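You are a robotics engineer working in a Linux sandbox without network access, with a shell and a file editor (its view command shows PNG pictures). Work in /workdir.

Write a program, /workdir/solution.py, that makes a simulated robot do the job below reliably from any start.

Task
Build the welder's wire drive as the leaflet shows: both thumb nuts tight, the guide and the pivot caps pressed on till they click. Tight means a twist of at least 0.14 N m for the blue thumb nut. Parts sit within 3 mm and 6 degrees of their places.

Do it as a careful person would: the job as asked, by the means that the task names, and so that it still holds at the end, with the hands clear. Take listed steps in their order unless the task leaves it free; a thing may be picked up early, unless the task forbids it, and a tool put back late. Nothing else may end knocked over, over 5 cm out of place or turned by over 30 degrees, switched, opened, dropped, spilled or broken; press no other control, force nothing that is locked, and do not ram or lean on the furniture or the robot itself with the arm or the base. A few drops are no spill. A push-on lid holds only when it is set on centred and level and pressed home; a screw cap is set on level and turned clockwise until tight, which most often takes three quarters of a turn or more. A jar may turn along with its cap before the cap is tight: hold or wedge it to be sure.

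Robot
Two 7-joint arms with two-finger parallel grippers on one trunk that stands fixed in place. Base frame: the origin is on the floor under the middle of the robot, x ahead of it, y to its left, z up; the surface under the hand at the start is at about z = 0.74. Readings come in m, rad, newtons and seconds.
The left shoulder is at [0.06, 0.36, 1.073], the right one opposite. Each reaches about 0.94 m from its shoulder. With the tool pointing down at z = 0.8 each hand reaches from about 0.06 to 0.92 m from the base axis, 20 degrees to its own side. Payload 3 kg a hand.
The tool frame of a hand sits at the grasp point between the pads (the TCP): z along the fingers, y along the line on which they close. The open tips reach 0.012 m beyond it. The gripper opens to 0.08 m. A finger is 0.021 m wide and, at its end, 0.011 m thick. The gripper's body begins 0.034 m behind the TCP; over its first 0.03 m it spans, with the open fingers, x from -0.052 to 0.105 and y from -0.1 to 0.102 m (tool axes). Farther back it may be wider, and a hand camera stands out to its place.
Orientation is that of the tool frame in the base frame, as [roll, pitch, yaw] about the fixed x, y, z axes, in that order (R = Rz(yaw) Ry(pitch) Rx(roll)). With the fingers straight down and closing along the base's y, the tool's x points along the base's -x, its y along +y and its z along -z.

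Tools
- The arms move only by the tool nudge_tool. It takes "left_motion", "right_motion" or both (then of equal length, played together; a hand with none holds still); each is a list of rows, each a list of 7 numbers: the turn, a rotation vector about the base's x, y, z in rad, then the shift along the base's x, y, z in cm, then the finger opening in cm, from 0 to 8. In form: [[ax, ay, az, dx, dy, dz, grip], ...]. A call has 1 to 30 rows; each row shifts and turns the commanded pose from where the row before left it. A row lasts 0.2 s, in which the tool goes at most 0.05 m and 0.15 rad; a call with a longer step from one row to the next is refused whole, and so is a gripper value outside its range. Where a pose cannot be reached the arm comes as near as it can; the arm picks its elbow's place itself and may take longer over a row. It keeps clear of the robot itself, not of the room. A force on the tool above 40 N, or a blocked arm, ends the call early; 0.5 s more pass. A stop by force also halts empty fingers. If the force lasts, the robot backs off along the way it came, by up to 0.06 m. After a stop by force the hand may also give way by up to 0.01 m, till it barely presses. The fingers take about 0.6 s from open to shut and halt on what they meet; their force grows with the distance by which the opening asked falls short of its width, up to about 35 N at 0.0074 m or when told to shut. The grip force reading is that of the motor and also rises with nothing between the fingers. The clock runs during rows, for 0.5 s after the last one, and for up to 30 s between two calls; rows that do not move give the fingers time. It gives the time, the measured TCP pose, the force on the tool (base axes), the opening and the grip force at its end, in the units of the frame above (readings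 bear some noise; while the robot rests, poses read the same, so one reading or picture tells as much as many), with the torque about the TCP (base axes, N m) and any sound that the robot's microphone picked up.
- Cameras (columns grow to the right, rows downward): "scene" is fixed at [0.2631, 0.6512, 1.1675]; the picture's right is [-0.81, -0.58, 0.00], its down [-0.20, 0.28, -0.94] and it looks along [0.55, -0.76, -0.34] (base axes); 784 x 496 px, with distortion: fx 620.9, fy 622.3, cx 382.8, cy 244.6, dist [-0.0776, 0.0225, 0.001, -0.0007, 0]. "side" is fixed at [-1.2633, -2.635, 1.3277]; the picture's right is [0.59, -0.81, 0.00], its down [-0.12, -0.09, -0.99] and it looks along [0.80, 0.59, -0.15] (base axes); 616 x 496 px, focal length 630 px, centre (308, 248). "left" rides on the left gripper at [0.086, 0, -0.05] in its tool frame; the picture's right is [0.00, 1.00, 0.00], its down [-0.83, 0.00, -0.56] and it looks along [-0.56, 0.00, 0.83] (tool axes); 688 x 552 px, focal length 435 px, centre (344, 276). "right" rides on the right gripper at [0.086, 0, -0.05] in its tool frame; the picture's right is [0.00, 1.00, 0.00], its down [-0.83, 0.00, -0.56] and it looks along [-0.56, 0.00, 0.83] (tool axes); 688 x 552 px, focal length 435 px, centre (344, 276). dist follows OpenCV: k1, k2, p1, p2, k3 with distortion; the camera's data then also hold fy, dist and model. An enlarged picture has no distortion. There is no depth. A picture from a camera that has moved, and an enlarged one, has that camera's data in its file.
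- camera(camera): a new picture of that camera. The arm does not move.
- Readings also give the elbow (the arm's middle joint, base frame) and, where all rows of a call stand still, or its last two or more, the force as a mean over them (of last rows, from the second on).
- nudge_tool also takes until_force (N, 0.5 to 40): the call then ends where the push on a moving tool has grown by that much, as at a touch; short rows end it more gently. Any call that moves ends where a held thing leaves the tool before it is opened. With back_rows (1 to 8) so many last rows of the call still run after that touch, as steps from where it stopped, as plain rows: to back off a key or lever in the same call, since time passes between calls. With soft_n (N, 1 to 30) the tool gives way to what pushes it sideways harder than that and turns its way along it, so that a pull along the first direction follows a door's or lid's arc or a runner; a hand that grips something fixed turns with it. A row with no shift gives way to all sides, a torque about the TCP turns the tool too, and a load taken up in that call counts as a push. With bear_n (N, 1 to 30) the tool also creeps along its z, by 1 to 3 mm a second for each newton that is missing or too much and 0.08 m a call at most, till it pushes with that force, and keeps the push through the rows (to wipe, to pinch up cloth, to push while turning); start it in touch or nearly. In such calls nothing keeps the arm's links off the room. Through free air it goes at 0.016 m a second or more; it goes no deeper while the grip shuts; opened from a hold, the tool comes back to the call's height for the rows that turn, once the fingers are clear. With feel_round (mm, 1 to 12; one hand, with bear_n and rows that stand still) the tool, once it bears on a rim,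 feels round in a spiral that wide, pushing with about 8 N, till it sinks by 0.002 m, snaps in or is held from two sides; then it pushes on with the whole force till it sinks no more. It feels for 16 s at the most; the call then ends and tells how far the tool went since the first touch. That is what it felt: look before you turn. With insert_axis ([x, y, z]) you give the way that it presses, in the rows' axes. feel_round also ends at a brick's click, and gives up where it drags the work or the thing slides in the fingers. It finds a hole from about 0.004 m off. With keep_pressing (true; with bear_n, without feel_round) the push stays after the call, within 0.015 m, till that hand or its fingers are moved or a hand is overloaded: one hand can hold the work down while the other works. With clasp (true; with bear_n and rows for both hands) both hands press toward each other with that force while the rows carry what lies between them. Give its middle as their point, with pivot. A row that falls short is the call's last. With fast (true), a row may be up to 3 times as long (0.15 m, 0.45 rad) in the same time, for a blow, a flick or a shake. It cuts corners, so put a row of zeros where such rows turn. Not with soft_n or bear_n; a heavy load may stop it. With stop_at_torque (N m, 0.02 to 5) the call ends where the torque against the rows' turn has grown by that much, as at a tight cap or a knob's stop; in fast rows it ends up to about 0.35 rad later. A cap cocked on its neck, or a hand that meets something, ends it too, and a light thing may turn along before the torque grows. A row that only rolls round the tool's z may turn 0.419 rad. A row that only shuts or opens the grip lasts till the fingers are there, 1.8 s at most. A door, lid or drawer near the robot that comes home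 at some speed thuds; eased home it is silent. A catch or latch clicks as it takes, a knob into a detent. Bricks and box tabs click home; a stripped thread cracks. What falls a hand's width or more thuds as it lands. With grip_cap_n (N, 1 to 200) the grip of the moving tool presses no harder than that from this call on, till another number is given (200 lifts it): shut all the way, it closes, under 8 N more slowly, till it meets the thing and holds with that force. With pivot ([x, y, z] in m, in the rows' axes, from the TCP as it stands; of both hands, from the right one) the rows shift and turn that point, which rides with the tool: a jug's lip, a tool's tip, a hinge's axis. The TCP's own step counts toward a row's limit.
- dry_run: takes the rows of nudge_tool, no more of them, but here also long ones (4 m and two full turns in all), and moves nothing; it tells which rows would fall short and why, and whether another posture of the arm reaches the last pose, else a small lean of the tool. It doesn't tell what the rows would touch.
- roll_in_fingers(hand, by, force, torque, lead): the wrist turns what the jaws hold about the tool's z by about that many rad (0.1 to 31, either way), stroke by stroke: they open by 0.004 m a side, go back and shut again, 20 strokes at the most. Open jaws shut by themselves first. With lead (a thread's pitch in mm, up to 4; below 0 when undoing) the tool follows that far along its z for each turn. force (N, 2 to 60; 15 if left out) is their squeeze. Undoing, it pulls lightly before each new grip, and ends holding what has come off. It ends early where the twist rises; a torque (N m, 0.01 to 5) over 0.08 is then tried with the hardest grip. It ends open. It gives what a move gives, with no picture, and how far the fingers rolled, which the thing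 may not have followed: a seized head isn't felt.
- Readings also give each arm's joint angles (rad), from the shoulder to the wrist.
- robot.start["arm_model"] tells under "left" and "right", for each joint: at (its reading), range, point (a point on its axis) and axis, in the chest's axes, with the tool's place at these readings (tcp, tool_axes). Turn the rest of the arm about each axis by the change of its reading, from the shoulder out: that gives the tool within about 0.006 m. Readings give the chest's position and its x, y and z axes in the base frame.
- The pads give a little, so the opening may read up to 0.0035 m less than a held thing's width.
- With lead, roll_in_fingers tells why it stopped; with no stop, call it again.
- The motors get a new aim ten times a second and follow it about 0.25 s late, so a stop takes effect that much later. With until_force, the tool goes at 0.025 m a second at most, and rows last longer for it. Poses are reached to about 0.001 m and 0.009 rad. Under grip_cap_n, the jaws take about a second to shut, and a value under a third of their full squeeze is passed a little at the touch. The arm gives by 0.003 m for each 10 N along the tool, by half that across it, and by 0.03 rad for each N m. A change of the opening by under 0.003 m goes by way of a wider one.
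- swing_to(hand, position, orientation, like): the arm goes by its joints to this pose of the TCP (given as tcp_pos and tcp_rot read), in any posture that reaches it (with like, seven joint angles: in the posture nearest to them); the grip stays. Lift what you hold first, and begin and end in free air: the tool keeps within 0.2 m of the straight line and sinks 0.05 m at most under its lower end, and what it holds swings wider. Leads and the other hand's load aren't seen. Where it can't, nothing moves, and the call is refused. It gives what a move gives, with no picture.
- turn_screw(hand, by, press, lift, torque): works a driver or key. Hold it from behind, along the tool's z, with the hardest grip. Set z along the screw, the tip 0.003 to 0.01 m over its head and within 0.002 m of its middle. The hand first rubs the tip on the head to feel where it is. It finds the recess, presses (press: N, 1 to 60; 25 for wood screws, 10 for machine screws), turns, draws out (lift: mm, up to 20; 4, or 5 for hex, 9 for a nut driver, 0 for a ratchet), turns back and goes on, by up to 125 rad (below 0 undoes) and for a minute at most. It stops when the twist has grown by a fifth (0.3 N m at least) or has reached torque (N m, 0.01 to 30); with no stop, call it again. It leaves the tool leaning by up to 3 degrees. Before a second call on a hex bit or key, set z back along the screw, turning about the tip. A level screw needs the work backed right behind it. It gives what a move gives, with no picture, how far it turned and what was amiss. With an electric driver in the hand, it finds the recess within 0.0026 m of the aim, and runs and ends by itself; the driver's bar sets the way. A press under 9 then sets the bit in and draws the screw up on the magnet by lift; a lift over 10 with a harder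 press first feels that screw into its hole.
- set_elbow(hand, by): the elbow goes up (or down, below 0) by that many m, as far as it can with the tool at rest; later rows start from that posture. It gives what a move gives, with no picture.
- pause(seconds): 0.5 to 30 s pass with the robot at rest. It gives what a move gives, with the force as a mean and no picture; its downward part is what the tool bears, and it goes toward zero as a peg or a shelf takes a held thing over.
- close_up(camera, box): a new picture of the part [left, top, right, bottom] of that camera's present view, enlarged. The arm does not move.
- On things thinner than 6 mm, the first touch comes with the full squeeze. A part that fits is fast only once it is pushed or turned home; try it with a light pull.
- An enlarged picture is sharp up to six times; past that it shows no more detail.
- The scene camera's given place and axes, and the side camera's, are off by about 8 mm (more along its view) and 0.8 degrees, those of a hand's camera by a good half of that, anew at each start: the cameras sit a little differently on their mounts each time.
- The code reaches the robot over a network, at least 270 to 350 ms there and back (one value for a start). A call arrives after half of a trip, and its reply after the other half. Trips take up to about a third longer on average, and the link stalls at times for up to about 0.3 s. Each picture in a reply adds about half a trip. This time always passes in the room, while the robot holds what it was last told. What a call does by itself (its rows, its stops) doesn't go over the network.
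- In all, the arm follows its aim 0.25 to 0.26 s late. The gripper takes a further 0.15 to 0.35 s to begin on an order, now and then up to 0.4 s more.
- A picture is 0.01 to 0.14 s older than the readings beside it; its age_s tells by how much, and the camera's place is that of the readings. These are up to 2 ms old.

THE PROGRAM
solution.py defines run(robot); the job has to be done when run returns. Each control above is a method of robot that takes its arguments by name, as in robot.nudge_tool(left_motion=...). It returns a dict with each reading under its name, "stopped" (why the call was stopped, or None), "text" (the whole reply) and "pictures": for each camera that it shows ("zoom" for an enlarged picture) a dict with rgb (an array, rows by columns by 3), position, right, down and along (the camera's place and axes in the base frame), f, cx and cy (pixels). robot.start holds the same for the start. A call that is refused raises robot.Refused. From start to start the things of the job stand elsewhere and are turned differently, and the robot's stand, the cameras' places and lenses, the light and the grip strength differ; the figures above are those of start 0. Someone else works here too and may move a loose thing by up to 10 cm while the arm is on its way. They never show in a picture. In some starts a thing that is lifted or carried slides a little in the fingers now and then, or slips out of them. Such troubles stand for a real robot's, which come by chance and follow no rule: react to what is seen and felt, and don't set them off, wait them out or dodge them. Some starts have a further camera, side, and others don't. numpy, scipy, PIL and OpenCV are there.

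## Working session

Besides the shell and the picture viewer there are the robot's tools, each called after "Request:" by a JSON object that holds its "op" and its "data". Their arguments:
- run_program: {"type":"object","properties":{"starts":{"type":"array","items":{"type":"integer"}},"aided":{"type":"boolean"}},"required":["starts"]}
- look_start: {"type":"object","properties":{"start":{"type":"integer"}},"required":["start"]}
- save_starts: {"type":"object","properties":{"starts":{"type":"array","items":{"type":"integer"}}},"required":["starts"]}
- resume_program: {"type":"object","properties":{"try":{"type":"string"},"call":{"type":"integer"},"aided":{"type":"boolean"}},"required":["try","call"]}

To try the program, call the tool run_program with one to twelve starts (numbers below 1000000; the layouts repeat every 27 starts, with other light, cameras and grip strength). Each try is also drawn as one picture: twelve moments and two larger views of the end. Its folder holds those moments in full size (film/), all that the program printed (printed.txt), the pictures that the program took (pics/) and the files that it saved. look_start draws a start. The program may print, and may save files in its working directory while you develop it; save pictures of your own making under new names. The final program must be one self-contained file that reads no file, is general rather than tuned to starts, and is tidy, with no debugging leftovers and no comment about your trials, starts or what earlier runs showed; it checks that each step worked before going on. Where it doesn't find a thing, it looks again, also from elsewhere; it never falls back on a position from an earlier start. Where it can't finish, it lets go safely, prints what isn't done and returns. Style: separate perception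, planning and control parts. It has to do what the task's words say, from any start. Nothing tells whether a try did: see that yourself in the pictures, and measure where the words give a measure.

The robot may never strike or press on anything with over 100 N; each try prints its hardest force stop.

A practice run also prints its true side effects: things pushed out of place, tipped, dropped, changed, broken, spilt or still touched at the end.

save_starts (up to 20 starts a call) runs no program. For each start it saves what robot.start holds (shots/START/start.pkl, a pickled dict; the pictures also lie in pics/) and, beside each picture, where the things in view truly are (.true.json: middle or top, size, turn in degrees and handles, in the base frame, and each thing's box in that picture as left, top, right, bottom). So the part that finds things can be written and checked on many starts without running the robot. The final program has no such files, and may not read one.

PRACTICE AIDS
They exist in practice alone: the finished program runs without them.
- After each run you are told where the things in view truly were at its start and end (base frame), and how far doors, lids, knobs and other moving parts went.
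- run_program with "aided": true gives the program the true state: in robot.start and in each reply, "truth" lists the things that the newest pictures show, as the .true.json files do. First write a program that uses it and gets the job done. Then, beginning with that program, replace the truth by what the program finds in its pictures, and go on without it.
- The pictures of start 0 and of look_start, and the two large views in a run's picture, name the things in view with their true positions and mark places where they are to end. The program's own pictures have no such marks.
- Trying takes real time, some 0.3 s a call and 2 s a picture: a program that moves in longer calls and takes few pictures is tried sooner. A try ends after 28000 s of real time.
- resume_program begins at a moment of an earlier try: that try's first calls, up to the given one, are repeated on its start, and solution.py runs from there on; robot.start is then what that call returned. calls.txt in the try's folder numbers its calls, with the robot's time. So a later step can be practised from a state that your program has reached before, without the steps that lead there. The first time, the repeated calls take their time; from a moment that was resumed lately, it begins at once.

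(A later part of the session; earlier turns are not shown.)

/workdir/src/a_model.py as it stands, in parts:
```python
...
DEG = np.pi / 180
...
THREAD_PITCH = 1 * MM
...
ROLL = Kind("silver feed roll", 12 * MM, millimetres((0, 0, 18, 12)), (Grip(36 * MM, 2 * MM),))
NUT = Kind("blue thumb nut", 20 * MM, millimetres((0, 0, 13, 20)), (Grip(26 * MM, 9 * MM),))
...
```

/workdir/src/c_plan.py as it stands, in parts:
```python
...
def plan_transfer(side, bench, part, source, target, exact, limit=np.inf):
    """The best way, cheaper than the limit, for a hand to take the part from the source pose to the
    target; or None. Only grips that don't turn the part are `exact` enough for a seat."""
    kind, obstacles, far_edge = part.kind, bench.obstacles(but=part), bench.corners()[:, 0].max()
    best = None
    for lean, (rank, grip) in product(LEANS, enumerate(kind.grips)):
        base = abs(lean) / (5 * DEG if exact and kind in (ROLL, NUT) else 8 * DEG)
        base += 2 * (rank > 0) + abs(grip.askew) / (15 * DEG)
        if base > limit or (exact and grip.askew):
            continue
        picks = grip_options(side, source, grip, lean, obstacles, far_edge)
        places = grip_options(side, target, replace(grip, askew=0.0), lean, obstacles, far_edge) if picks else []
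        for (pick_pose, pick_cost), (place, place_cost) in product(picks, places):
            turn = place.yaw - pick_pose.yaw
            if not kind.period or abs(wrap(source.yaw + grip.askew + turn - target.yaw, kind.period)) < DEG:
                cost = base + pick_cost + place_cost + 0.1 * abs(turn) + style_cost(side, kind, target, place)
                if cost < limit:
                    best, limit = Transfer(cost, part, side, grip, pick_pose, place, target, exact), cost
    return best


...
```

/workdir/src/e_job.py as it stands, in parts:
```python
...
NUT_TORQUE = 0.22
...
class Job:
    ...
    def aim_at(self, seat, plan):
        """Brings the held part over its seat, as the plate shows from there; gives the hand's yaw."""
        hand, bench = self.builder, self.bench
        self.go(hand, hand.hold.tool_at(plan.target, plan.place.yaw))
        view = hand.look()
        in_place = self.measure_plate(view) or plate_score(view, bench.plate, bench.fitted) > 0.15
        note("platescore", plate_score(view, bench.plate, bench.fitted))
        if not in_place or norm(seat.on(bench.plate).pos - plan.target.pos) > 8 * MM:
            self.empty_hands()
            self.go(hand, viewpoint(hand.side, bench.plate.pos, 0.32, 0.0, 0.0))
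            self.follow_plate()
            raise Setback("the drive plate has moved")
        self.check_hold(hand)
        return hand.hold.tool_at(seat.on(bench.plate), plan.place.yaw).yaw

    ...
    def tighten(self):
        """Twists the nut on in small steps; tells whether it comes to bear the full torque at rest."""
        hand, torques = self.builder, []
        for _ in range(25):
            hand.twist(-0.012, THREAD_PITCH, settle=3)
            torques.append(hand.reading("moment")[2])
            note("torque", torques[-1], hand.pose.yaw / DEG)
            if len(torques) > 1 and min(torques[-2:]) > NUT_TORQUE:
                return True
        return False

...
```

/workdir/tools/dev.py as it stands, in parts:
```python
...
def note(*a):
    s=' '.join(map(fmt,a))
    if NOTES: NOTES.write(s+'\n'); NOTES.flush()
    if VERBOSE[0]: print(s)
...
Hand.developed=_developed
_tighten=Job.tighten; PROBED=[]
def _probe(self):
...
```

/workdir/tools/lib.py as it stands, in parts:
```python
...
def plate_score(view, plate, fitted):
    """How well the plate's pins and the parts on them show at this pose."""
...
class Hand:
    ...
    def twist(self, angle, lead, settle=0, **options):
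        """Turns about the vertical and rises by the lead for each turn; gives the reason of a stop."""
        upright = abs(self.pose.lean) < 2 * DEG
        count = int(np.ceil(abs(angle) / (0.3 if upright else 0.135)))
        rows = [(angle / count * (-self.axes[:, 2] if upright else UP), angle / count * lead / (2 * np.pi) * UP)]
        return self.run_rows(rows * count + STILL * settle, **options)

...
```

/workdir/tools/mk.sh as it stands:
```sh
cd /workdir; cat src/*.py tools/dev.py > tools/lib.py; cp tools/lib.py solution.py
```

Request:
{"op": "run_program", "data": {"starts": [53,49,36,29]}}

```text
start 53: the program ran to its end; ended at 1006 s after 429 calls; force stops 0; side effects: none; picture: runs/014_start53/film.png
truly, at the start (base frame, m): drive plate middle [0.819, 0.223, 0.787], turned 20.0 degrees; brass pinion middle [0.654, -0.084, 0.77], turned 83.0 degrees; black roll gear middle [0.696, 0.016, 0.768], turned -109.0 degrees; silver feed roll middle [0.636, -0.158, 0.766], turned 15.0 degrees; red pressure arm middle [0.86, -0.051, 0.773], turned -109.0 degrees; black roll gear middle [0.771, -0.01, 0.768], turned -109.0 degrees; silver feed roll middle [0.733, -0.147, 0.766], turned -103.0 degrees; red pressure arm middle [0.823, -0.155, 0.773], turned -109.0 degrees; blue thumb nut middle [0.734, -0.086, 0.77], turned -13.0 degrees; yellow pivot cap middle [0.681, -0.036, 0.767], turned 152.0 degrees; blue thumb nut middle [0.773, -0.106, 0.77], turned -109.0 degrees; yellow pivot cap middle [0.754, -0.2, 0.767], turned -109.0 degrees; white wire guide middle [0.807, -0.065, 0.774], turned -109.0 degrees; drive parts board middle [0.748, -0.092, 0.75], turned -109.0 degrees
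truly, at the end (base frame, m): drive plate middle [0.794, 0.226, 0.787], turned 11.0 degrees; brass pinion middle [0.806, 0.166, 0.796], turned 83.0 degrees; black roll gear middle [0.772, 0.184, 0.794], turned -118.0 degrees; silver feed roll middle [0.772, 0.184, 0.808], turned 15.0 degrees; red pressure arm middle [0.845, 0.232, 0.815], turned -170.0 degrees; black roll gear middle [0.831, 0.195, 0.794], turned -111.0 degrees; silver feed roll middle [0.831, 0.195, 0.808], turned -103.0 degrees; red pressure arm middle [0.745, 0.211, 0.815], turned 13.0 degrees; blue thumb nut middle [0.772, 0.184, 0.824], turned -6.0 degrees; yellow pivot cap middle [0.722, 0.206, 0.833], turned 152.0 degrees; blue thumb nut middle [0.831, 0.195, 0.824], turned 132.0 degrees; yellow pivot cap middle [0.869, 0.236, 0.833], turned -108.0 degrees; white wire guide middle [0.798, 0.208, 0.806], turned -169.0 degrees

start 49: the program ran to its end; ended at 1030 s after 429 calls; force stops 0; side effects: none; picture: runs/014_start49/film.png
truly, at the start (base frame, m): drive plate middle [0.841, 0.235, 0.787], turned -79.0 degrees; brass pinion middle [0.653, -0.094, 0.77], turned 110.0 degrees; black roll gear middle [0.669, 0.011, 0.768], turned -91.0 degrees; silver feed roll middle [0.652, -0.159, 0.766], turned -145.0 degrees; red pressure arm middle [0.846, -0.001, 0.773], turned -91.0 degrees; black roll gear middle [0.749, 0.01, 0.768], turned -91.0 degrees; silver feed roll middle [0.746, -0.182, 0.766], turned -71.0 degrees; red pressure arm middle [0.844, -0.111, 0.773], turned -91.0 degrees; blue thumb nut middle [0.718, -0.106, 0.77], turned -25.0 degrees; yellow pivot cap middle [0.828, -0.184, 0.767], turned -144.0 degrees; blue thumb nut middle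 [0.781, -0.081, 0.77], turned -91.0 degrees; yellow pivot cap middle [0.794, -0.176, 0.767], turned -91.0 degrees; white wire guide middle [0.719, -0.041, 0.774], turned 38.0 degrees; drive parts board middle [0.753, -0.075, 0.75], turned -91.0 degrees
truly, at the end (base frame, m): drive plate middle [0.825, 0.233, 0.787], turned -87.0 degrees; brass pinion middle [0.764, 0.23, 0.796], turned 116.0 degrees; black roll gear middle [0.79, 0.202, 0.794], turned -92.0 degrees; silver feed roll middle [0.787, 0.261, 0.808], turned -145.0 degrees; red pressure arm middle [0.822, 0.182, 0.815], turned 94.0 degrees; black roll gear middle [0.787, 0.261, 0.794], turned -82.0 degrees; silver feed roll middle [0.79, 0.202, 0.808], turned -43.0 degrees; red pressure arm middle [0.818, 0.284, 0.815], turned -87.0 degrees; blue thumb nut middle [0.787, 0.261, 0.824], turned -26.0 degrees; yellow pivot cap middle [0.824, 0.158, 0.833], turned -144.0 degrees; blue thumb nut middle [0.79, 0.202, 0.824], turned -163.0 degrees; yellow pivot cap middle [0.817, 0.308, 0.833], turned -90.0 degrees; white wire guide middle [0.807, 0.232, 0.806], turned 93.0 degrees

start 36: the program ran to its end; ended at 878 s after 375 calls; force stops 0; side effects: none; picture: runs/014_start36/film.png
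truly, at the start (base frame, m): drive plate middle [0.654, 0.286, 0.787], turned -78.0 degrees; brass pinion middle [0.608, 0.005, 0.77], turned -53.0 degrees; black roll gear middle [0.6, 0.092, 0.768], turned -102.0 degrees; silver feed roll middle [0.624, -0.095, 0.766], turned -87.0 degrees; red pressure arm middle [0.797, 0.081, 0.773], turned -87.0 degrees; black roll gear middle [0.699, 0.084, 0.768], turned -87.0 degrees; silver feed roll middle [0.684, -0.101, 0.766], turned 10.0 degrees; red pressure arm middle [0.799, -0.067, 0.773], turned 96.0 degrees; blue thumb nut middle [0.694, 0.024, 0.77], turned 10.0 degrees; yellow pivot cap middle [0.724, -0.036, 0.767], turned -170.0 degrees; blue thumb nut middle [0.782, 0.005, 0.77], turned -38.0 degrees; yellow pivot cap middle [0.757, -0.098, 0.767], turned -87.0 degrees; white wire guide middle [0.735, 0.035, 0.774], turned -63.0 degrees; drive parts board middle [0.709, -0.001, 0.75], turned -87.0 degrees
truly, at the end (base frame, m): drive plate middle [0.651, 0.287, 0.787], turned -78.0 degrees; brass pinion middle [0.592, 0.275, 0.796], turned -53.0 degrees; black roll gear middle [0.621, 0.25, 0.794], turned -104.0 degrees; silver feed roll middle [0.621, 0.25, 0.808], turned -87.0 degrees; red pressure arm middle [0.636, 0.336, 0.815], turned -80.0 degrees; black roll gear middle [0.609, 0.309, 0.794], turned -75.0 degrees; silver feed roll middle [0.609, 0.309, 0.808], turned 2.0 degrees; red pressure arm middle [0.658, 0.236, 0.815], turned 100.0 degrees; blue thumb nut middle [0.609, 0.309, 0.824], turned -77.0 degrees; yellow pivot cap middle [0.632, 0.359, 0.833], turned -170.0 degrees; blue thumb nut middle [0.621, 0.25, 0.824], turned -65.0 degrees; yellow pivot cap middle [0.662, 0.213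, 0.833], turned -87.0 degrees; white wire guide middle [0.633, 0.283, 0.806], turned -79.0 degrees

start 29: the program ran to its end; ended at 1011 s after 446 calls; force stops 0; side effects: none; picture: runs/014_start29/film.png
truly, at the start (base frame, m): drive plate middle [0.749, 0.213, 0.787], turned -36.0 degrees; brass pinion middle [0.632, -0.141, 0.77], turned -110.0 degrees; black roll gear middle [0.667, -0.057, 0.768], turned -110.0 degrees; silver feed roll middle [0.603, -0.221, 0.766], turned -110.0 degrees; red pressure arm middle [0.83, -0.126, 0.773], turned -110.0 degrees; black roll gear middle [0.749, -0.116, 0.768], turned 107.0 degrees; silver feed roll middle [0.671, -0.253, 0.766], turned 138.0 degrees; red pressure arm middle [0.793, -0.229, 0.773], turned -110.0 degrees; blue thumb nut middle [0.688, -0.161, 0.77], turned -110.0 degrees; yellow pivot cap middle [0.74, -0.229, 0.767], turned -110.0 degrees; blue thumb nut middle [0.743, -0.18, 0.77], turned -110.0 degrees; yellow pivot cap middle [0.68, -0.112, 0.767], turned -2.0 degrees; white wire guide middle [0.786, -0.291, 0.774], turned 126.0 degrees; drive parts board middle [0.718, -0.166, 0.75], turned -110.0 degrees
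truly, at the end (base frame, m): drive plate middle [0.749, 0.213, 0.787], turned -36.0 degrees; brass pinion middle [0.713, 0.163, 0.796], turned -102.0 degrees; black roll gear middle [0.703, 0.201, 0.794], turned -110.0 degrees; silver feed roll middle [0.703, 0.201, 0.808], turned -110.0 degrees; red pressure arm middle [0.788, 0.179, 0.815], turned 144.0 degrees; black roll gear middle [0.752, 0.165, 0.794], turned 106.0 degrees; silver feed roll middle [0.752, 0.165, 0.808], turned 136.0 degrees; red pressure arm middle [0.705, 0.239, 0.815], turned -34.0 degrees; blue thumb nut middle [0.703, 0.2, 0.824], turned -46.0 degrees; yellow pivot cap middle [0.807, 0.165, 0.833], turned -111.0 degrees; blue thumb nut middle [0.752, 0.165, 0.824], turned 177.0 degrees; yellow pivot cap middle [0.685, 0.253, 0.833], turned -2.0 degrees; white wire guide middle [0.738, 0.198, 0.806], turned 144.0 degrees; drive parts board middle [0.718, -0.166, 0.75], turned -110.0 degrees
```

```bash
cd /workdir; cat > tools/s.sh <<'E'
#!/bin/sh
for r in "$@"; do echo "== $r $(cat runs/$r/printed.txt | head -3 | tr '\n' ';')"; awk '/^PLAN/{printf "\n%s %s%s %s:", $2,substr($3,1,1),$12,$6} /^PLAN/{p=1} /^height|^pressed|^SEEN|^SETBACK|^RIGHT|^DROP|^PULL/{printf " | %s", $0} /^slide/{ if ($2>0.6||$2<-0.6||$3!="0.00"||$4<0.4) printf " | %s", $0} /^turned/{t=$2} /^torque/{n++; q=$2} /^pic/{if(n){printf " | @%d n%d q%s",t,n,q; n=0}} /heard/{match($0,/heard: [a-z]*/); printf " *%s", substr($0,RSTART+7,RLENGTH-7)}' runs/$r/notes.txt | tr -s ' ' | sed 's/height/h/g; s/\[ /[/g; s/ off \[[^]]*\]//g; s/slide /S/g; s/SEEN [a-z]* /seen /g; s/\(\.[0-9]\)[0-9]\([] ]\)/\1\2/g; s/stopped in row [0-9]* ([a-z]* hand): //g; s/; the commanded pose is now the measured one//g; s/ | / /g' | cut -c1-${W:-260}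 | grep -v '^[a-z]* [lr][-0-9]* w[0-9]*:$' | tr '\n' ';'; echo; done
E
tools/s.sh 014_start53 014_start49 014_start36 014_start29; for s in 53 49 36 29; do grep "^torque\|^back" runs/014_start$s/notes.txt | awk '{printf "%s%s@%s ", substr($1,1,1),$2,$3} END{print "\n"}'; done; grep -h platescore runs/014_*/notes.txt | awk '{printf "%s ",$2}'
```

```text
== 014_start53 
 PULL [802.2 178.5 807.4] 80.0 0.0 [-34.2 7.3 -0. ];gear l-4 w48: h 0.7 seen -0.40;gear l8 w48: h 0.5 seen -0.80;pinion l0 w18: h 16.8 h 0.0 seen -0.80;guide l0 w15: *snap h -0.7 seen 0.00;roll l0 w36: h 9.3 h -0.3 seen -0.40;roll l0 w36: h 10.1 h -0.3 seen -0.80;nut l4 w26: h 5.1 @1896 n26 q0.2 seen -0.40;nut l0 w26: h 5.6 @1914 n10 q0.2 seen 0.00;arm l0 w20: h 31.0 h -0.6 seen -0.80;arm l12 w20: h 24.5 h -0.6 seen -0.40;cap l0 w18: h 1.1 *snap pressed -0.2 seen 0.40;cap r0 w18: S0.2 2.0 0.87;cap l8 w18: h 0.7 *snap pressed -0.4 seen 0.40;
== 014_start49 
 PULL [809.1 198.5 806.9] -100.0 0.0 [-23.0 4. -0. ];gear l4 w48: h 25.6 h -0.2 seen 0.00;gear l0 w48: h 5.5 h -0.8 seen -1.20;pinion l0 w18: h 9.9 h 0.3 seen -0.40;guide l0 w15: S0.0 2.0 0.6 *snap h -0.1 seen 0.00;roll l0 w36: h 9.3 h 0.1 seen 0.80;roll l0 w36: h 10.4 h 0.0 seen -0.40;nut l4 w26: h 5.6 @1900 n15 q0.2 seen 0.40;nut l0 w26: h 5.7 @1899 n8 q0.2 seen 0.40;arm r12 w63: SETBACK the red pressure arm isn't where it was;arm l0 w20: h 31.5 h -0.1 seen -0.40;arm l0 w20: h 30.6 h -0.5 seen -0.40;cap l0 w18: h 1.0 *snap pressed -0.1 seen 0.00;cap l0 w18: h 0.7 *snap pressed -0.3 seen 0.00;
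== 014_start36 
;gear l4 w48: h 25.8 h -1.6 seen -0.80;gear l0 w48: h 25.0 h -1.6 seen -1.20;pinion l0 w18: h 16.9 h -0.2 seen -0.80;guide l0 w15: h 8.4 *snap h -0.2 seen 0.40;roll l0 w36: h -0.1 seen 0.00;roll l0 w36: h 10.0 h -0.2 seen -0.40;nut l0 w26: h 5.7 @1900 n25 q0.2 seen 0.00;nut l4 w26: h 5.5 @1898 n20 q0.2 seen 0.00;arm l0 w20: h 31.5 h -0.2 seen 0.00;arm l0 w20: h 30.4 h -0.4 seen 0.00;cap l0 w18: h 6.9 *snap h -0.5 seen 0.00;cap l0 w18: h 6.9 *snap h -0.5 seen 0.40;
== 014_start29 
;gear l0 w48: h -0.0 seen 0.40;gear l0 w48: h -0.0 seen -0.40;pinion l0 w18: h 7.7 h 0.0 seen -0.80;guide l0 w15: *snap h 0.1 seen 0.00;roll l4 w36: h 10.5 h -0.4 seen 0.00;roll l0 w36: h 9.4 h 0.0 seen -0.40;nut l8 w26: S-0.2 -2.0 0.7 h 6.6 @2149 n24 q0.2 seen -0.40;nut l0 w26: h 5.8 @1899 n19 q0.2 seen 0.40;arm l0 w20: h 30.9 h -0.3 seen -0.40;arm l0 w20: h 30.3 h 0.2 seen -0.80;cap l0 w18: h 0.9 *snap pressed -0.6 seen 0.00;cap l0 w18: h 0.7 *snap pressed -0.5 seen 0.00;
t0.12@-44.72 t0.20@-45.24 t0.19@-45.93 t0.16@-46.62 t0.19@-47.30 t0.18@-47.99 t0.17@-48.68 t0.23@-49.31 t0.20@-49.88 t0.21@-50.62 t0.26@-51.20 t0.23@-51.77 b0.05@-51.72 b-0.13@-51.49 b-0.23@-51.03 b-0.24@-50.11 b-0.19@-49.42 b-0.20@-48.79 b-0.19@-48.10 b-0.17@-47.41 b-0.20@-46.78 b-0.14@-45.98 b-0.17@-45.29 b-0.18@-44.60 b-0.15@-43.92 b-0.16@-43.11 t0.11@-43.52 t0.15@-43.69 t0.14@-44.37 t0.17@-45.18 t0.20@-45.86 t0.14@-46.61 t0.24@-47.30 t0.21@-47.87 t0.17@-48.61 t0.22@-49.30 t0.21@-49.93 t0.21@-50.62 t0.24@-51.19 t0.23@-51.83 t0.21@-123.28 t0.20@-124.02 t0.19@-124.60 t0.21@-125.28 t0.22@-125.91 t0.21@-126.89 t0.28@-127.52 t0.22@-128.09 t0.23@-128.78 t0.24@-129.41 

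t0.09@-40.19 t0.19@-40.76 t0.17@-41.51 t0.16@-42.20 t0.21@-42.88 t0.21@-43.46 t0.16@-44.21 t0.26@-44.78 t0.23@-45.41 b0.04@-45.30 b-0.12@-45.12 b-0.15@-44.49 b-0.20@-43.80 b-0.25@-43.16 b-0.20@-42.48 b-0.11@-41.26 b-0.18@-40.87 b-0.20@-40.07 b-0.20@-39.50 b-0.19@-38.82 b-0.21@-38.13 b-0.18@-37.50 b-0.22@-36.68 t-0.04@-36.85 t0.21@-37.20 t0.22@-37.89 t0.15@-38.58 t0.25@-39.21 t0.23@-39.78 t0.11@-36.99 t0.18@-37.79 t0.21@-38.08 t0.21@-38.77 t0.20@-39.51 t0.19@-40.08 t0.24@-40.71 t0.24@-41.69 

t0.20@-40.43 t0.17@-41.11 t0.16@-41.80 t0.19@-42.49 t0.18@-43.06 t0.22@-43.81 t0.21@-44.38 t0.21@-45.07 t0.22@-45.70 t0.20@-46.27 t0.19@-46.90 t0.24@-47.88 t0.23@-48.51 b0.04@-48.51 b-0.20@-48.10 b-0.22@-47.53 b-0.22@-46.50 b-0.20@-45.81 b-0.20@-45.18 b-0.23@-44.49 b-0.19@-43.81 b-0.18@-43.12 b-0.12@-42.32 b-0.14@-41.52 b-0.16@-41.00 b-0.17@-40.31 b-0.17@-39.63 t0.15@-39.80 t0.23@-39.91 t0.21@-41.12 t0.24@-41.69 t0.20@-42.32 t0.22@-42.89 t0.26@-43.46 t0.21@-44.15 t0.22@-45.07 t0.22@-45.70 t0.23@-46.33 t0.24@-46.90 t0.14@-41.02 t0.18@-41.52 t0.14@-42.50 t0.15@-43.00 t0.22@-43.69 t0.13@-44.60 t0.14@-45.06 t0.08@-45.98 t0.06@-46.50 t0.18@-47.19 t0.18@-47.99 t0.23@-48.62 t0.21@-49.31 t0.23@-49.99 t0.20@-50.62 t0.22@-51.32 t0.23@-52.01 t0.20@-52.64 t0.25@-53.32 t0.25@-53.89 

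t0.10@-31.59 t0.15@-32.34 t0.20@-32.97 t0.22@-33.71 t0.18@-34.40 t0.23@-34.97 t0.21@-35.60 t0.17@-36.29 t0.21@-36.86 t0.24@-37.49 t0.21@-38.58 t0.24@-39.21 t0.21@-39.78 t0.23@-40.36 t0.23@-40.99 b0.08@-40.87 b-0.14@-40.70 b-0.27@-40.06 b-0.20@-39.48 b-0.23@-38.85 b-0.23@-37.88 b-0.25@-37.19 b-0.23@-36.56 b-0.23@-35.99 b-0.19@-35.19 b-0.23@-34.44 b-0.18@-33.75 b-0.18@-33.07 b-0.15@-32.26 t-0.01@-32.38 t0.19@-33.08 t0.17@-33.65 t0.19@-34.34 t0.21@-34.97 t0.22@-35.66 t0.21@-36.29 t0.24@-36.86 t0.24@-37.61 t0.14@-49.31 t0.11@-49.82 t0.11@-50.63 t0.10@-51.08 t0.12@-52.12 t0.03@-52.57 t0.14@-53.49 t0.10@-53.89 t0.10@-55.10 t0.13@-55.38 t0.11@-56.18 t0.25@-56.70 t0.16@-57.39 t0.17@-58.19 t0.21@-58.88 t0.18@-59.51 t0.18@-60.19 t0.23@-60.88 t0.23@-61.63 

0.21 0.21 0.27 0.32 0.29 0.46 0.47 0.49 0.10 0.38 0.33 0.49 0.29 0.33 0.23 0.38 0.31 0.37 0.61 0.36 0.13 0.42 0.43 0.54 0.33 0.42 0.33 0.35 0.34 0.48 0.54 0.35 0.45 0.42 0.47 0.44 0.25 0.27 0.24 0.33 0.30 0.48 0.57 0.54 0.40 0.27 0.16 0.54 
```

```bash
cd /workdir && python3 - <<'E'
def sub(path, old, new):
    s=open(path).read()
    assert s.count(old)==1, (path, old, s.count(old))
    open(path,'w').write(s.replace(old,new))
C='src/c_plan.py'; E='src/e_job.py'
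sub(E,'''        for _ in range(25):
            hand.twist(-0.012, THREAD_PITCH, settle=3)
''','''        for _ in range(20):
            hand.twist(-0.045, THREAD_PITCH, settle=2)
''')
sub(E,'''            if len(torques) > 1 and min(torques[-2:]) > NUT_TORQUE:''','''            if len(torques) > 2 and np.median(torques[-3:]) > NUT_TORQUE:''')
sub(E,'''bench.fitted) > 0.15
        note("platescore", plate_score(view, bench.plate, bench.fitted))
''','''bench.fitted) > 0.06
''')
sub(C,'''        base = abs(lean) / (5 * DEG if exact and kind in (ROLL, NUT) else 8 * DEG)
''','''        base = abs(lean) / (8 * DEG) * ({ROLL: 1.6, NUT: 2.5}.get(kind, 1) if exact else 1)
''')
s=open('tools/dev.py').read(); open('tools/dev.py','w').write(s[:s.index('_tighten=Job.tighten')])
E
sh tools/mk.sh
```

```text
(no output)
```

Request:
{"op": "run_program", "data": {"starts": [138,139,141,142,143,145,147,148,149,150,151,152]}}

```text
start 138: the program ran to its end; ended at 884 s after 377 calls; force stops 0; side effects: none; picture: runs/015_start138/film.png
truly, at the start (base frame, m): drive plate middle [0.68, 0.245, 0.787], turned -46.0 degrees; brass pinion middle [0.652, -0.091, 0.77], turned -85.0 degrees; black roll gear middle [0.639, -0.029, 0.768], turned -176.0 degrees; silver feed roll middle [0.659, -0.175, 0.766], turned -85.0 degrees; red pressure arm middle [0.842, 0.025, 0.773], turned 107.0 degrees; black roll gear middle [0.728, 0.007, 0.768], turned -85.0 degrees; silver feed roll middle [0.765, -0.183, 0.766], turned 24.0 degrees; red pressure arm middle [0.839, -0.099, 0.773], turned 108.0 degrees; blue thumb nut middle [0.711, -0.085, 0.77], turned -85.0 degrees; yellow pivot cap middle [0.787, -0.125, 0.767], turned -85.0 degrees; blue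 thumb nut middle [0.769, -0.08, 0.77], turned -85.0 degrees; yellow pivot cap middle [0.833, -0.176, 0.767], turned 42.0 degrees; white wire guide middle [0.781, 0.04, 0.774], turned -47.0 degrees; drive parts board middle [0.741, -0.077, 0.75], turned -85.0 degrees; drive leaflet middle [1.033, 0.156, 0.873], turned -100.0 degrees
truly, at the end (base frame, m): drive plate middle [0.679, 0.245, 0.787], turned -46.0 degrees; brass pinion middle [0.635, 0.202, 0.796], turned -82.0 degrees; black roll gear middle [0.673, 0.197, 0.794], turned -176.0 degrees; silver feed roll middle [0.632, 0.241, 0.808], turned -86.0 degrees; red pressure arm middle [0.711, 0.205, 0.815], turned 131.0 degrees; black roll gear middle [0.632, 0.241, 0.794], turned -81.0 degrees; silver feed roll middle [0.673, 0.197, 0.808], turned 24.0 degrees; red pressure arm middle [0.64, 0.278, 0.815], turned -46.0 degrees; blue thumb nut middle [0.631, 0.241, 0.824], turned 168.0 degrees; yellow pivot cap middle [0.624, 0.295, 0.833], turned -83.0 degrees; blue thumb nut middle [0.673, 0.197, 0.824], turned -171.0 degrees; yellow pivot cap middle [0.727, 0.187, 0.833], turned 40.0 degrees; white wire guide middle [0.666, 0.232, 0.806], turned -46.0 degrees

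start 139: the program ran to its end; ended at 275 s after 134 calls; force stops 0; side effects: none; picture: runs/015_start139/film.png
truly, at the start (base frame, m): drive plate middle [0.688, 0.294, 0.787], turned -170.0 degrees; brass pinion middle [0.673, -0.015, 0.77], turned 150.0 degrees; black roll gear middle [0.686, 0.042, 0.768], turned -104.0 degrees; silver feed roll middle [0.639, -0.127, 0.766], turned -104.0 degrees; red pressure arm middle [0.855, -0.01, 0.773], turned -104.0 degrees; black roll gear middle [0.764, 0.022, 0.768], turned -104.0 degrees; silver feed roll middle [0.759, -0.146, 0.766], turned -8.0 degrees; red pressure arm middle [0.829, -0.116, 0.773], turned -104.0 degrees; blue thumb nut middle [0.718, -0.059, 0.77], turned -104.0 degrees; yellow pivot cap middle [0.823, -0.198, 0.767], turned 172.0 degrees; blue thumb nut middle [0.696, -0.095, 0.77], turned -15.0 degrees; yellow pivot cap middle [0.756, -0.031, 0.767], turned 159.0 degrees; white wire guide middle [0.804, -0.029, 0.774], turned -104.0 degrees; drive parts board middle [0.748, -0.061, 0.75], turned -104.0 degrees
truly, at the end (base frame, m): drive plate middle [0.688, 0.294, 0.787], turned -170.0 degrees; brass pinion middle [0.678, 0.354, 0.796], turned 150.0 degrees; black roll gear middle [0.652, 0.325, 0.794], turned -114.0 degrees; silver feed roll middle [0.639, -0.127, 0.766], turned -104.0 degrees; red pressure arm middle [0.855, -0.01, 0.773], turned -104.0 degrees; black roll gear middle [0.711, 0.335, 0.794], turned -72.0 degrees; silver feed roll middle [0.759, -0.146, 0.766], turned -8.0 degrees; red pressure arm middle [0.829, -0.116, 0.773], turned -104.0 degrees; blue thumb nut middle [0.718, -0.059, 0.77], turned -104.0 degrees; yellow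 pivot cap middle [0.823, -0.198, 0.767], turned 172.0 degrees; blue thumb nut middle [0.696, -0.095, 0.77], turned -15.0 degrees; yellow pivot cap middle [0.756, -0.031, 0.767], turned 159.0 degrees; white wire guide middle [0.682, -0.002, 0.77], turned -149.0 degrees
Stopped: the white wire guide has moved
Not done: white wire guide at (0, 11) mm on the plate
Not done: silver feed roll at (-30, -8) mm on the plate
Not done: silver feed roll at (30, -8) mm on the plate
Not done: blue thumb nut at (-30, -8) mm on the plate
Not done: blue thumb nut at (30, -8) mm on the plate
Not done: red pressure arm at (-75, 24) mm on the plate
Not done: red pressure arm at (75, 24) mm on the plate
Not done: yellow pivot cap at (-75, 24) mm on the plate
Not done: yellow pivot cap at (75, 24) mm on the plate

start 141: the program ran to its end; ended at 977 s after 418 calls; force stops 0; side effects: none; picture: runs/015_start141/film.png
truly, at the start (base frame, m): drive plate middle [0.785, 0.165, 0.787], turned -154.0 degrees; brass pinion middle [0.627, -0.205, 0.77], turned 5.0 degrees; black roll gear middle [0.623, -0.088, 0.768], turned 155.0 degrees; silver feed roll middle [0.667, -0.267, 0.766], turned 103.0 degrees; red pressure arm middle [0.812, -0.052, 0.773], turned 14.0 degrees; black roll gear middle [0.72, -0.113, 0.768], turned 177.0 degrees; silver feed roll middle [0.719, -0.263, 0.766], turned -83.0 degrees; red pressure arm middle [0.844, -0.234, 0.773], turned 110.0 degrees; blue thumb nut middle [0.793, -0.258, 0.77], turned 100.0 degrees; yellow pivot cap middle [0.711, -0.203, 0.767], turned -112.0 degrees; blue thumb nut middle [0.756, -0.173, 0.77], turned -83.0 degrees; yellow pivot cap middle [0.796, -0.173, 0.767], turned -81.0 degrees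; white wire guide middle [0.772, -0.099, 0.774], turned 44.0 degrees; drive parts board middle [0.728, -0.172, 0.75], turned -83.0 degrees
truly, at the end (base frame, m): drive plate middle [0.782, 0.166, 0.787], turned -154.0 degrees; brass pinion middle [0.755, 0.221, 0.796], turned 14.0 degrees; black roll gear middle [0.793, 0.213, 0.794], turned 155.0 degrees; silver feed roll middle [0.739, 0.187, 0.808], turned 102.0 degrees; red pressure arm middle [0.825, 0.193, 0.815], turned -154.0 degrees; black roll gear middle [0.739, 0.187, 0.794], turned 76.0 degrees; silver feed roll middle [0.793, 0.213, 0.808], turned -83.0 degrees; red pressure arm middle [0.733, 0.149, 0.815], turned 26.0 degrees; blue thumb nut middle [0.738, 0.187, 0.824], turned 66.0 degrees; yellow pivot cap middle [0.847, 0.203, 0.833], turned -111.0 degrees; blue thumb nut middle [0.793, 0.213, 0.824], turned -176.0 degrees; yellow pivot cap middle [0.712, 0.138, 0.833], turned -81.0 degrees; white wire guide middle [0.774, 0.183, 0.806], turned 25.0 degrees; drive parts board middle [0.728, -0.172, 0.75], turned -83.0 degrees

start 142: the program ran to its end; ended at 674 s after 286 calls; force stops 0; side effects: wd roll0 on the floor; picture: runs/015_start142/film.png
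truly, at the start (base frame, m): drive plate middle [0.759, 0.238, 0.787], turned 63.0 degrees; brass pinion middle [0.647, -0.113, 0.77], turned 151.0 degrees; black roll gear middle [0.668, -0.047, 0.768], turned -105.0 degrees; silver feed roll middle [0.603, -0.229, 0.766], turned 5.0 degrees; red pressure arm middle [0.837, -0.101, 0.773], turned -105.0 degrees; black roll gear middle [0.746, -0.067, 0.768], turned -105.0 degrees; silver feed roll middle [0.686, -0.233, 0.766], turned -105.0 degrees; red pressure arm middle [0.809, -0.207, 0.773], turned -105.0 degrees; blue thumb nut middle [0.706, -0.13, 0.77], turned 40.0 degrees; yellow pivot cap middle [0.74, -0.178, 0.767], turned 28.0 degrees; blue thumb nut middle [0.767, -0.132, 0.77], turned 126.0 degrees; yellow pivot cap middle [0.732, -0.266, 0.767], turned 123.0 degrees; white wire guide middle [0.667, -0.177, 0.774], turned -29.0 degrees; drive parts board middle [0.729, -0.151, 0.75], turned -105.0 degrees
truly, at the end (base frame, m): drive plate middle [0.757, 0.238, 0.787], turned 64.0 degrees; brass pinion middle [0.812, 0.212, 0.796], turned 166.0 degrees; black roll gear middle [0.777, 0.195, 0.794], turned -103.0 degrees; silver feed roll middle [0.332, 0.046, 0.006], turned -4.0 degrees; red pressure arm middle [0.837, -0.101, 0.773], turned -105.0 degrees; black roll gear middle [0.803, 0.249, 0.794], turned -48.0 degrees; silver feed roll middle [0.777, 0.195, 0.808], turned -105.0 degrees; red pressure arm middle [0.809, -0.207, 0.773], turned -105.0 degrees; blue thumb nut middle [0.706, -0.13, 0.77], turned 40.0 degrees; yellow pivot cap middle [0.74, -0.178, 0.767], turned 28.0 degrees; blue thumb nut middle [0.767, -0.132, 0.77], turned 126.0 degrees; yellow pivot cap middle [0.732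, -0.266, 0.767], turned 123.0 degrees; white wire guide middle [0.773, 0.23, 0.806], turned 64.0 degrees; drive parts board middle [0.729, -0.151, 0.75], turned -105.0 degrees
Stopped: no hand can take a silver feed roll
Not done: silver feed roll at (30, -8) mm on the plate
Not done: blue thumb nut at (-30, -8) mm on the plate
Not done: blue thumb nut at (30, -8) mm on the plate
Not done: red pressure arm at (-75, 24) mm on the plate
Not done: red pressure arm at (75, 24) mm on the plate
Not done: yellow pivot cap at (-75, 24) mm on the plate
Not done: yellow pivot cap at (75, 24) mm on the plate

start 143: the program ran to its end; ended at 951 s after 415 calls; force stops 0; side effects: none; picture: runs/015_start143/film.png
truly, at the start (base frame, m): drive plate middle [0.771, 0.165, 0.787], turned -139.0 degrees; brass pinion middle [0.632, -0.127, 0.77], turned -102.0 degrees; black roll gear middle [0.656, -0.04, 0.768], turned -102.0 degrees; silver feed roll middle [0.614, -0.21, 0.766], turned -102.0 degrees; red pressure arm middle [0.739, -0.03, 0.773], turned 167.0 degrees; black roll gear middle [0.717, -0.087, 0.768], turned 105.0 degrees; silver feed roll middle [0.682, -0.225, 0.766], turned -102.0 degrees; red pressure arm middle [0.828, -0.153, 0.773], turned -90.0 degrees; blue thumb nut middle [0.69, -0.14, 0.77], turned -102.0 degrees; yellow pivot cap middle [0.751, -0.201, 0.767], turned -102.0 degrees; blue thumb nut middle [0.796, -0.237, 0.77], turned -89.0 degrees; yellow pivot cap middle [0.74, -0.248, 0.767], turned -102.0 degrees; white wire guide middle [0.841, -0.078, 0.774], turned -132.0 degrees; drive parts board middle [0.721, -0.141, 0.75], turned -102.0 degrees; drive leaflet middle [1.039, 0.05, 0.873], turned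 -87.0 degrees
truly, at the end (base frame, m): drive plate middle [0.771, 0.165, 0.787], turned -139.0 degrees; brass pinion middle [0.732, 0.211, 0.796], turned -79.0 degrees; black roll gear middle [0.77, 0.213, 0.794], turned -108.0 degrees; silver feed roll middle [0.77, 0.213, 0.808], turned -113.0 degrees; red pressure arm middle [0.806, 0.202, 0.815], turned -141.0 degrees; black roll gear middle [0.725, 0.174, 0.794], turned 90.0 degrees; silver feed roll middle [0.725, 0.174, 0.808], turned -104.0 degrees; red pressure arm middle [0.729, 0.135, 0.815], turned 41.0 degrees; blue thumb nut middle [0.77, 0.213, 0.824], turned -133.0 degrees; yellow pivot cap middle [0.825, 0.217, 0.833], turned -105.0 degrees; blue thumb nut middle [0.724, 0.174, 0.824], turned 2.0 degrees; yellow pivot cap middle [0.711, 0.12, 0.833], turned -101.0 degrees; white wire guide middle [0.759, 0.179, 0.806], turned -139.0 degrees; drive parts board middle [0.721, -0.141, 0.75], turned -102.0 degrees

start 145: the program ran to its end; ended at 1038 s after 430 calls; force stops 0; side effects: none; picture: runs/015_start145/film.png
truly, at the start (base frame, m): drive plate middle [0.772, 0.313, 0.787], turned -151.0 degrees; brass pinion middle [0.667, -0.096, 0.77], turned 153.0 degrees; black roll gear middle [0.653, 0.01, 0.768], turned -77.0 degrees; silver feed roll middle [0.688, -0.161, 0.766], turned -77.0 degrees; red pressure arm middle [0.828, 0.042, 0.773], turned -77.0 degrees; black roll gear middle [0.731, 0.028, 0.768], turned -77.0 degrees; silver feed roll middle [0.805, -0.149, 0.766], turned 129.0 degrees; red pressure arm middle [0.853, -0.065, 0.773], turned -77.0 degrees; blue thumb nut middle [0.789, -0.081, 0.77], turned -168.0 degrees; yellow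 pivot cap middle [0.781, 0.058, 0.767], turned -43.0 degrees; blue thumb nut middle [0.783, -0.025, 0.77], turned -69.0 degrees; yellow pivot cap middle [0.876, -0.129, 0.767], turned 34.0 degrees; white wire guide middle [0.735, -0.101, 0.774], turned -5.0 degrees; drive parts board middle [0.755, -0.053, 0.75], turned -77.0 degrees
truly, at the end (base frame, m): drive plate middle [0.77, 0.314, 0.787], turned -151.0 degrees; brass pinion middle [0.741, 0.367, 0.796], turned 160.0 degrees; black roll gear middle [0.726, 0.331, 0.794], turned -75.0 degrees; silver feed roll middle [0.726, 0.332, 0.808], turned -86.0 degrees; red pressure arm middle [0.813, 0.342, 0.815], turned -149.0 degrees; black roll gear middle [0.779, 0.361, 0.794], turned -77.0 degrees; silver feed roll middle [0.778, 0.361, 0.808], turned 128.0 degrees; red pressure arm middle [0.724, 0.293, 0.815], turned 28.0 degrees; blue thumb nut middle [0.779, 0.361, 0.824], turned 125.0 degrees; yellow pivot cap middle [0.834, 0.354, 0.833], turned 7.0 degrees; blue thumb nut middle [0.726, 0.331, 0.824], turned -170.0 degrees; yellow pivot cap middle [0.703, 0.281, 0.833], turned -145.0 degrees; white wire guide middle [0.762, 0.33, 0.806], turned 29.0 degrees

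start 147: the program ran to its end; ended at 815 s after 349 calls; force stops 0; side effects: none; picture: runs/015_start147/film.png
truly, at the start (base frame, m): drive plate middle [0.682, 0.294, 0.787], turned -28.0 degrees; brass pinion middle [0.621, -0.033, 0.77], turned -104.0 degrees; black roll gear middle [0.641, 0.061, 0.768], turned 32.0 degrees; silver feed roll middle [0.61, -0.129, 0.766], turned -47.0 degrees; red pressure arm middle [0.817, 0.004, 0.773], turned -104.0 degrees; black roll gear middle [0.725, 0.035, 0.768], turned -104.0 degrees; silver feed roll middle [0.669, -0.132, 0.766], turned -104.0 degrees; red pressure arm middle [0.791, -0.103, 0.773], turned -104.0 degrees; blue thumb nut middle [0.699, -0.021, 0.77], turned 108.0 degrees; yellow pivot cap middle [0.738, -0.109, 0.767], turned -104.0 degrees; blue thumb nut middle [0.76, -0.168, 0.77], turned 78.0 degrees; yellow pivot cap middle [0.761, -0.055, 0.767], turned -136.0 degrees; white wire guide middle [0.689, -0.079, 0.774], turned -143.0 degrees; drive parts board middle [0.71, -0.049, 0.75], turned -104.0 degrees
truly, at the end (base frame, m): drive plate middle [0.68, 0.293, 0.787], turned -28.0 degrees; brass pinion middle [0.651, 0.24, 0.796], turned -109.0 degrees; black roll gear middle [0.636, 0.275, 0.794], turned 35.0 degrees; silver feed roll middle [0.636, 0.275, 0.808], turned -47.0 degrees; red pressure arm middle [0.637, -0.045, 0.772], turned -105.0 degrees; black roll gear middle [0.689, 0.246, 0.794], turned -110.0 degrees; silver feed roll middle [0.689, 0.247, 0.808], turned -98.0 degrees; red pressure arm middle [0.633, 0.314, 0.815], turned -28.0 degrees; blue thumb nut middle [0.636, 0.275, 0.824], turned 13.0 degrees; yellow pivot cap middle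 [0.738, -0.109, 0.767], turned -104.0 degrees; blue thumb nut middle [0.689, 0.246, 0.824], turned -106.0 degrees; yellow pivot cap middle [0.761, -0.055, 0.767], turned -136.0 degrees; white wire guide middle [0.671, 0.277, 0.806], turned 151.0 degrees
Stopped: the left hand was stopped on its way: stopped in row 12 (left hand): the held thing left the tool; the commanded pose is now the measured one
Not done: red pressure arm at (75, 24) mm on the plate
Not done: yellow pivot cap at (-75, 24) mm on the plate
Not done: yellow pivot cap at (75, 24) mm on the plate

start 148: the program ran to its end; ended at 1061 s after 439 calls; force stops 0; side effects: none; picture: runs/015_start148/film.png
truly, at the start (base frame, m): drive plate middle [0.733, 0.183, 0.787], turned 52.0 degrees; brass pinion middle [0.694, -0.222, 0.77], turned -59.0 degrees; black roll gear middle [0.659, -0.083, 0.768], turned -75.0 degrees; silver feed roll middle [0.806, -0.13, 0.766], turned -167.0 degrees; red pressure arm middle [0.818, -0.042, 0.773], turned 14.0 degrees; black roll gear middle [0.736, -0.062, 0.768], turned -75.0 degrees; silver feed roll middle [0.768, -0.235, 0.766], turned -75.0 degrees; red pressure arm middle [0.861, -0.151, 0.773], turned -75.0 degrees; blue thumb nut middle [0.739, -0.175, 0.77], turned 108.0 degrees; yellow pivot cap middle [0.791, -0.181, 0.767], turned 24.0 degrees; blue thumb nut middle [0.816, -0.224, 0.77], turned 108.0 degrees; yellow pivot cap middle [0.886, -0.215, 0.767], turned 131.0 degrees; white wire guide middle [0.688, -0.146, 0.774], turned 160.0 degrees; drive parts board middle [0.764, -0.143, 0.75], turned -75.0 degrees
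truly, at the end (base frame, m): drive plate middle [0.732, 0.184, 0.787], turned 51.0 degrees; brass pinion middle [0.779, 0.146, 0.796], turned -58.0 degrees; black roll gear middle [0.742, 0.137, 0.794], turned -76.0 degrees; silver feed roll middle [0.779, 0.184, 0.808], turned -165.0 degrees; red pressure arm middle [0.704, 0.14, 0.815], turned 49.0 degrees; black roll gear middle [0.779, 0.184, 0.794], turned -75.0 degrees; silver feed roll middle [0.742, 0.137, 0.808], turned -78.0 degrees; red pressure arm middle [0.766, 0.221, 0.815], turned -131.0 degrees; blue thumb nut middle [0.742, 0.137, 0.824], turned 28.0 degrees; yellow pivot cap middle [0.689, 0.122, 0.833], turned 25.0 degrees; blue thumb nut middle [0.779, 0.184, 0.824], turned 71.0 degrees; yellow pivot cap middle [0.782, 0.239, 0.833], turned -9.0 degrees; white wire guide middle [0.746, 0.172, 0.806], turned -128.0 degrees

start 149: the program ran to its end; ended at 927 s after 399 calls; force stops 0; side effects: none; picture: runs/015_start149/film.png
truly, at the start (base frame, m): drive plate middle [0.727, 0.303, 0.787], turned 99.0 degrees; brass pinion middle [0.674, -0.004, 0.77], turned 173.0 degrees; black roll gear middle [0.68, 0.077, 0.768], turned -118.0 degrees; silver feed roll middle [0.593, -0.075, 0.766], turned -118.0 degrees; red pressure arm middle [0.852, -0.02, 0.773], turned -117.0 degrees; black roll gear middle [0.782, 0.035, 0.768], turned -148.0 degrees; silver feed roll middle [0.655, -0.108, 0.766], turned -118.0 degrees; red pressure arm middle [0.794, -0.093, 0.773], turned -43.0 degrees; blue thumb nut middle [0.669, -0.063, 0.77], turned 71.0 degrees; yellow pivot cap middle [0.718, -0.098, 0.767], turned -47.0 degrees; blue thumb nut middle [0.737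, -0.056, 0.77], turned -118.0 degrees; yellow pivot cap middle [0.732, -0.008, 0.767], turned 102.0 degrees; white wire guide middle [0.756, -0.178, 0.774], turned -49.0 degrees; drive parts board middle [0.715, -0.038, 0.75], turned -118.0 degrees
truly, at the end (base frame, m): drive plate middle [0.726, 0.303, 0.787], turned 100.0 degrees; brass pinion middle [0.786, 0.314, 0.796], turned -136.0 degrees; black roll gear middle [0.767, 0.28, 0.794], turned -116.0 degrees; silver feed roll middle [0.757, 0.339, 0.808], turned -117.0 degrees; red pressure arm middle [0.723, 0.355, 0.815], turned -78.0 degrees; black roll gear middle [0.757, 0.339, 0.794], turned -176.0 degrees; silver feed roll middle [0.767, 0.28, 0.808], turned -119.0 degrees; red pressure arm middle [0.739, 0.254, 0.815], turned 101.0 degrees; blue thumb nut middle [0.767, 0.28, 0.824], turned -8.0 degrees; yellow pivot cap middle [0.718, 0.378, 0.833], turned -48.0 degrees; blue thumb nut middle [0.757, 0.339, 0.824], turned -151.0 degrees; yellow pivot cap middle [0.743, 0.23, 0.833], turned 101.0 degrees; white wire guide middle [0.744, 0.307, 0.806], turned -80.0 degrees

start 150: the program ran to its end; ended at 982 s after 413 calls; force stops 0; side effects: none; picture: runs/015_start150/film.png
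truly, at the start (base frame, m): drive plate middle [0.738, 0.274, 0.787], turned -20.0 degrees; brass pinion middle [0.644, -0.161, 0.77], turned -120.0 degrees; black roll gear middle [0.648, -0.072, 0.768], turned -64.0 degrees; silver feed roll middle [0.641, -0.222, 0.766], turned -29.0 degrees; red pressure arm middle [0.848, -0.126, 0.773], turned 51.0 degrees; black roll gear middle [0.743, -0.088, 0.768], turned -94.0 degrees; silver feed roll middle [0.711, -0.247, 0.766], turned -141.0 degrees; red pressure arm middle [0.832, -0.213, 0.773], turned -94.0 degrees; blue thumb nut middle [0.734, -0.157, 0.77], turned -115.0 degrees; yellow pivot cap middle [0.767, -0.271, 0.767], turned 162.0 degrees; blue thumb nut middle [0.782, -0.187, 0.77], turned 164.0 degrees; yellow pivot cap middle [0.642, -0.269, 0.767], turned 75.0 degrees; white wire guide middle [0.792, -0.131, 0.774], turned -94.0 degrees; drive parts board middle [0.743, -0.173, 0.75], turned -94.0 degrees
truly, at the end (base frame, m): drive plate middle [0.737, 0.274, 0.787], turned -20.0 degrees; brass pinion middle [0.716, 0.217, 0.796], turned -112.0 degrees; black roll gear middle [0.696, 0.249, 0.794], turned -63.0 degrees; silver feed roll middle [0.752, 0.229, 0.808], turned -28.0 degrees; red pressure arm middle [0.783, 0.252, 0.815], turned 160.0 degrees; black roll gear middle [0.752, 0.229, 0.794], turned -93.0 degrees; red pressure arm middle [0.687, 0.287, 0.815], turned -20.0 degrees; blue thumb nut middle [0.696, 0.25, 0.824], turned 141.0 degrees; yellow pivot cap middle [0.665, 0.295, 0.833], turned 161.0 degrees; blue thumb nut middle [0.752, 0.229, 0.824], turned 158.0 degrees; yellow pivot cap middle [0.806, 0.244, 0.833], turned 74.0 degrees; white wire guide middle [0.73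, 0.257, 0.807], turned 160.0 degrees; drive parts board middle [0.743, -0.173, 0.75], turned -94.0 degrees

start 151: the program ran to its end; ended at 1020 s after 416 calls; force stops 0; side effects: none; picture: runs/015_start151/film.png
truly, at the start (base frame, m): drive plate middle [0.812, 0.288, 0.787], turned 82.0 degrees; brass pinion middle [0.664, -0.085, 0.77], turned -84.0 degrees; black roll gear middle [0.639, 0.007, 0.768], turned -3.0 degrees; silver feed roll middle [0.662, -0.142, 0.766], turned -11.0 degrees; red pressure arm middle [0.837, 0.015, 0.773], turned -84.0 degrees; black roll gear middle [0.739, 0.014, 0.768], turned -84.0 degrees; silver feed roll middle [0.752, -0.156, 0.766], turned -122.0 degrees; red pressure arm middle [0.849, -0.094, 0.773], turned -84.0 degrees; blue thumb nut middle [0.724, -0.078, 0.77], turned -84.0 degrees; yellow pivot cap middle [0.813, -0.132, 0.767], turned -171.0 degrees; blue thumb nut middle [0.782, -0.072, 0.77], turned -84.0 degrees; yellow pivot cap middle [0.807, -0.182, 0.767], turned 5.0 degrees; white wire guide middle [0.724, -0.039, 0.774], turned -66.0 degrees; drive parts board middle [0.753, -0.07, 0.75], turned -84.0 degrees
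truly, at the end (base frame, m): drive plate middle [0.787, 0.293, 0.787], turned 72.0 degrees; brass pinion middle [0.845, 0.275, 0.796], turned -84.0 degrees; black roll gear middle [0.831, 0.311, 0.794], turned -2.0 degrees; silver feed roll middle [0.813, 0.254, 0.808], turned -18.0 degrees; red pressure arm middle [0.807, 0.34, 0.815], turned -107.0 degrees; black roll gear middle [0.813, 0.253, 0.794], turned -84.0 degrees; silver feed roll middle [0.831, 0.311, 0.808], turned -117.0 degrees; red pressure arm middle [0.775, 0.243, 0.815], turned 74.0 degrees; blue thumb nut middle [0.813, 0.253, 0.824], turned -167.0 degrees; blue thumb nut middle [0.831, 0.311, 0.824], turned 171.0 degrees; yellow pivot cap middle [0.814, 0.363, 0.833], turned 7.0 degrees; white wire guide middle [0.785, 0.294, 0.797], turned -108.0 degrees

start 152: the program ran to its end; ended at 1005 s after 404 calls; force stops 0; side effects: none; picture: runs/015_start152/film.png
truly, at the start (base frame, m): drive plate middle [0.786, 0.264, 0.787], turned 10.0 degrees; brass pinion middle [0.663, -0.077, 0.77], turned -101.0 degrees; black roll gear middle [0.685, 0.01, 0.768], turned -101.0 degrees; silver feed roll middle [0.664, -0.145, 0.766], turned -135.0 degrees; red pressure arm middle [0.855, -0.003, 0.773], turned 10.0 degrees; black roll gear middle [0.764, -0.005, 0.768], turned -101.0 degrees; silver feed roll middle [0.715, -0.174, 0.766], turned -101.0 degrees; red pressure arm middle [0.844, -0.139, 0.773], turned 114.0 degrees; blue thumb nut middle [0.722, -0.089, 0.77], turned -101.0 degrees; yellow pivot cap middle [0.783, -0.149, 0.767], turned -101.0 degrees; blue thumb nut middle [0.779, -0.1, 0.77], turned -101.0 degrees; yellow pivot cap middle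 [0.774, -0.196, 0.767], turned -101.0 degrees; white wire guide middle [0.813, -0.214, 0.774], turned -26.0 degrees; drive parts board middle [0.752, -0.09, 0.75], turned -101.0 degrees
truly, at the end (base frame, m): drive plate middle [0.785, 0.264, 0.787], turned 10.0 degrees; brass pinion middle [0.796, 0.204, 0.796], turned -101.0 degrees; black roll gear middle [0.821, 0.232, 0.794], turned -98.0 degrees; silver feed roll middle [0.762, 0.222, 0.808], turned -135.0 degrees; red pressure arm middle [0.736, 0.251, 0.815], turned 10.0 degrees; black roll gear middle [0.762, 0.222, 0.794], turned -101.0 degrees; silver feed roll middle [0.821, 0.232, 0.808], turned -118.0 degrees; red pressure arm middle [0.836, 0.268, 0.815], turned -171.0 degrees; blue thumb nut middle [0.762, 0.222, 0.824], turned -155.0 degrees; blue thumb nut middle [0.821, 0.232, 0.824], turned 7.0 degrees; yellow pivot cap middle [0.86, 0.272, 0.833], turned -103.0 degrees; white wire guide middle [0.788, 0.246, 0.806], turned 10.0 degrees
```

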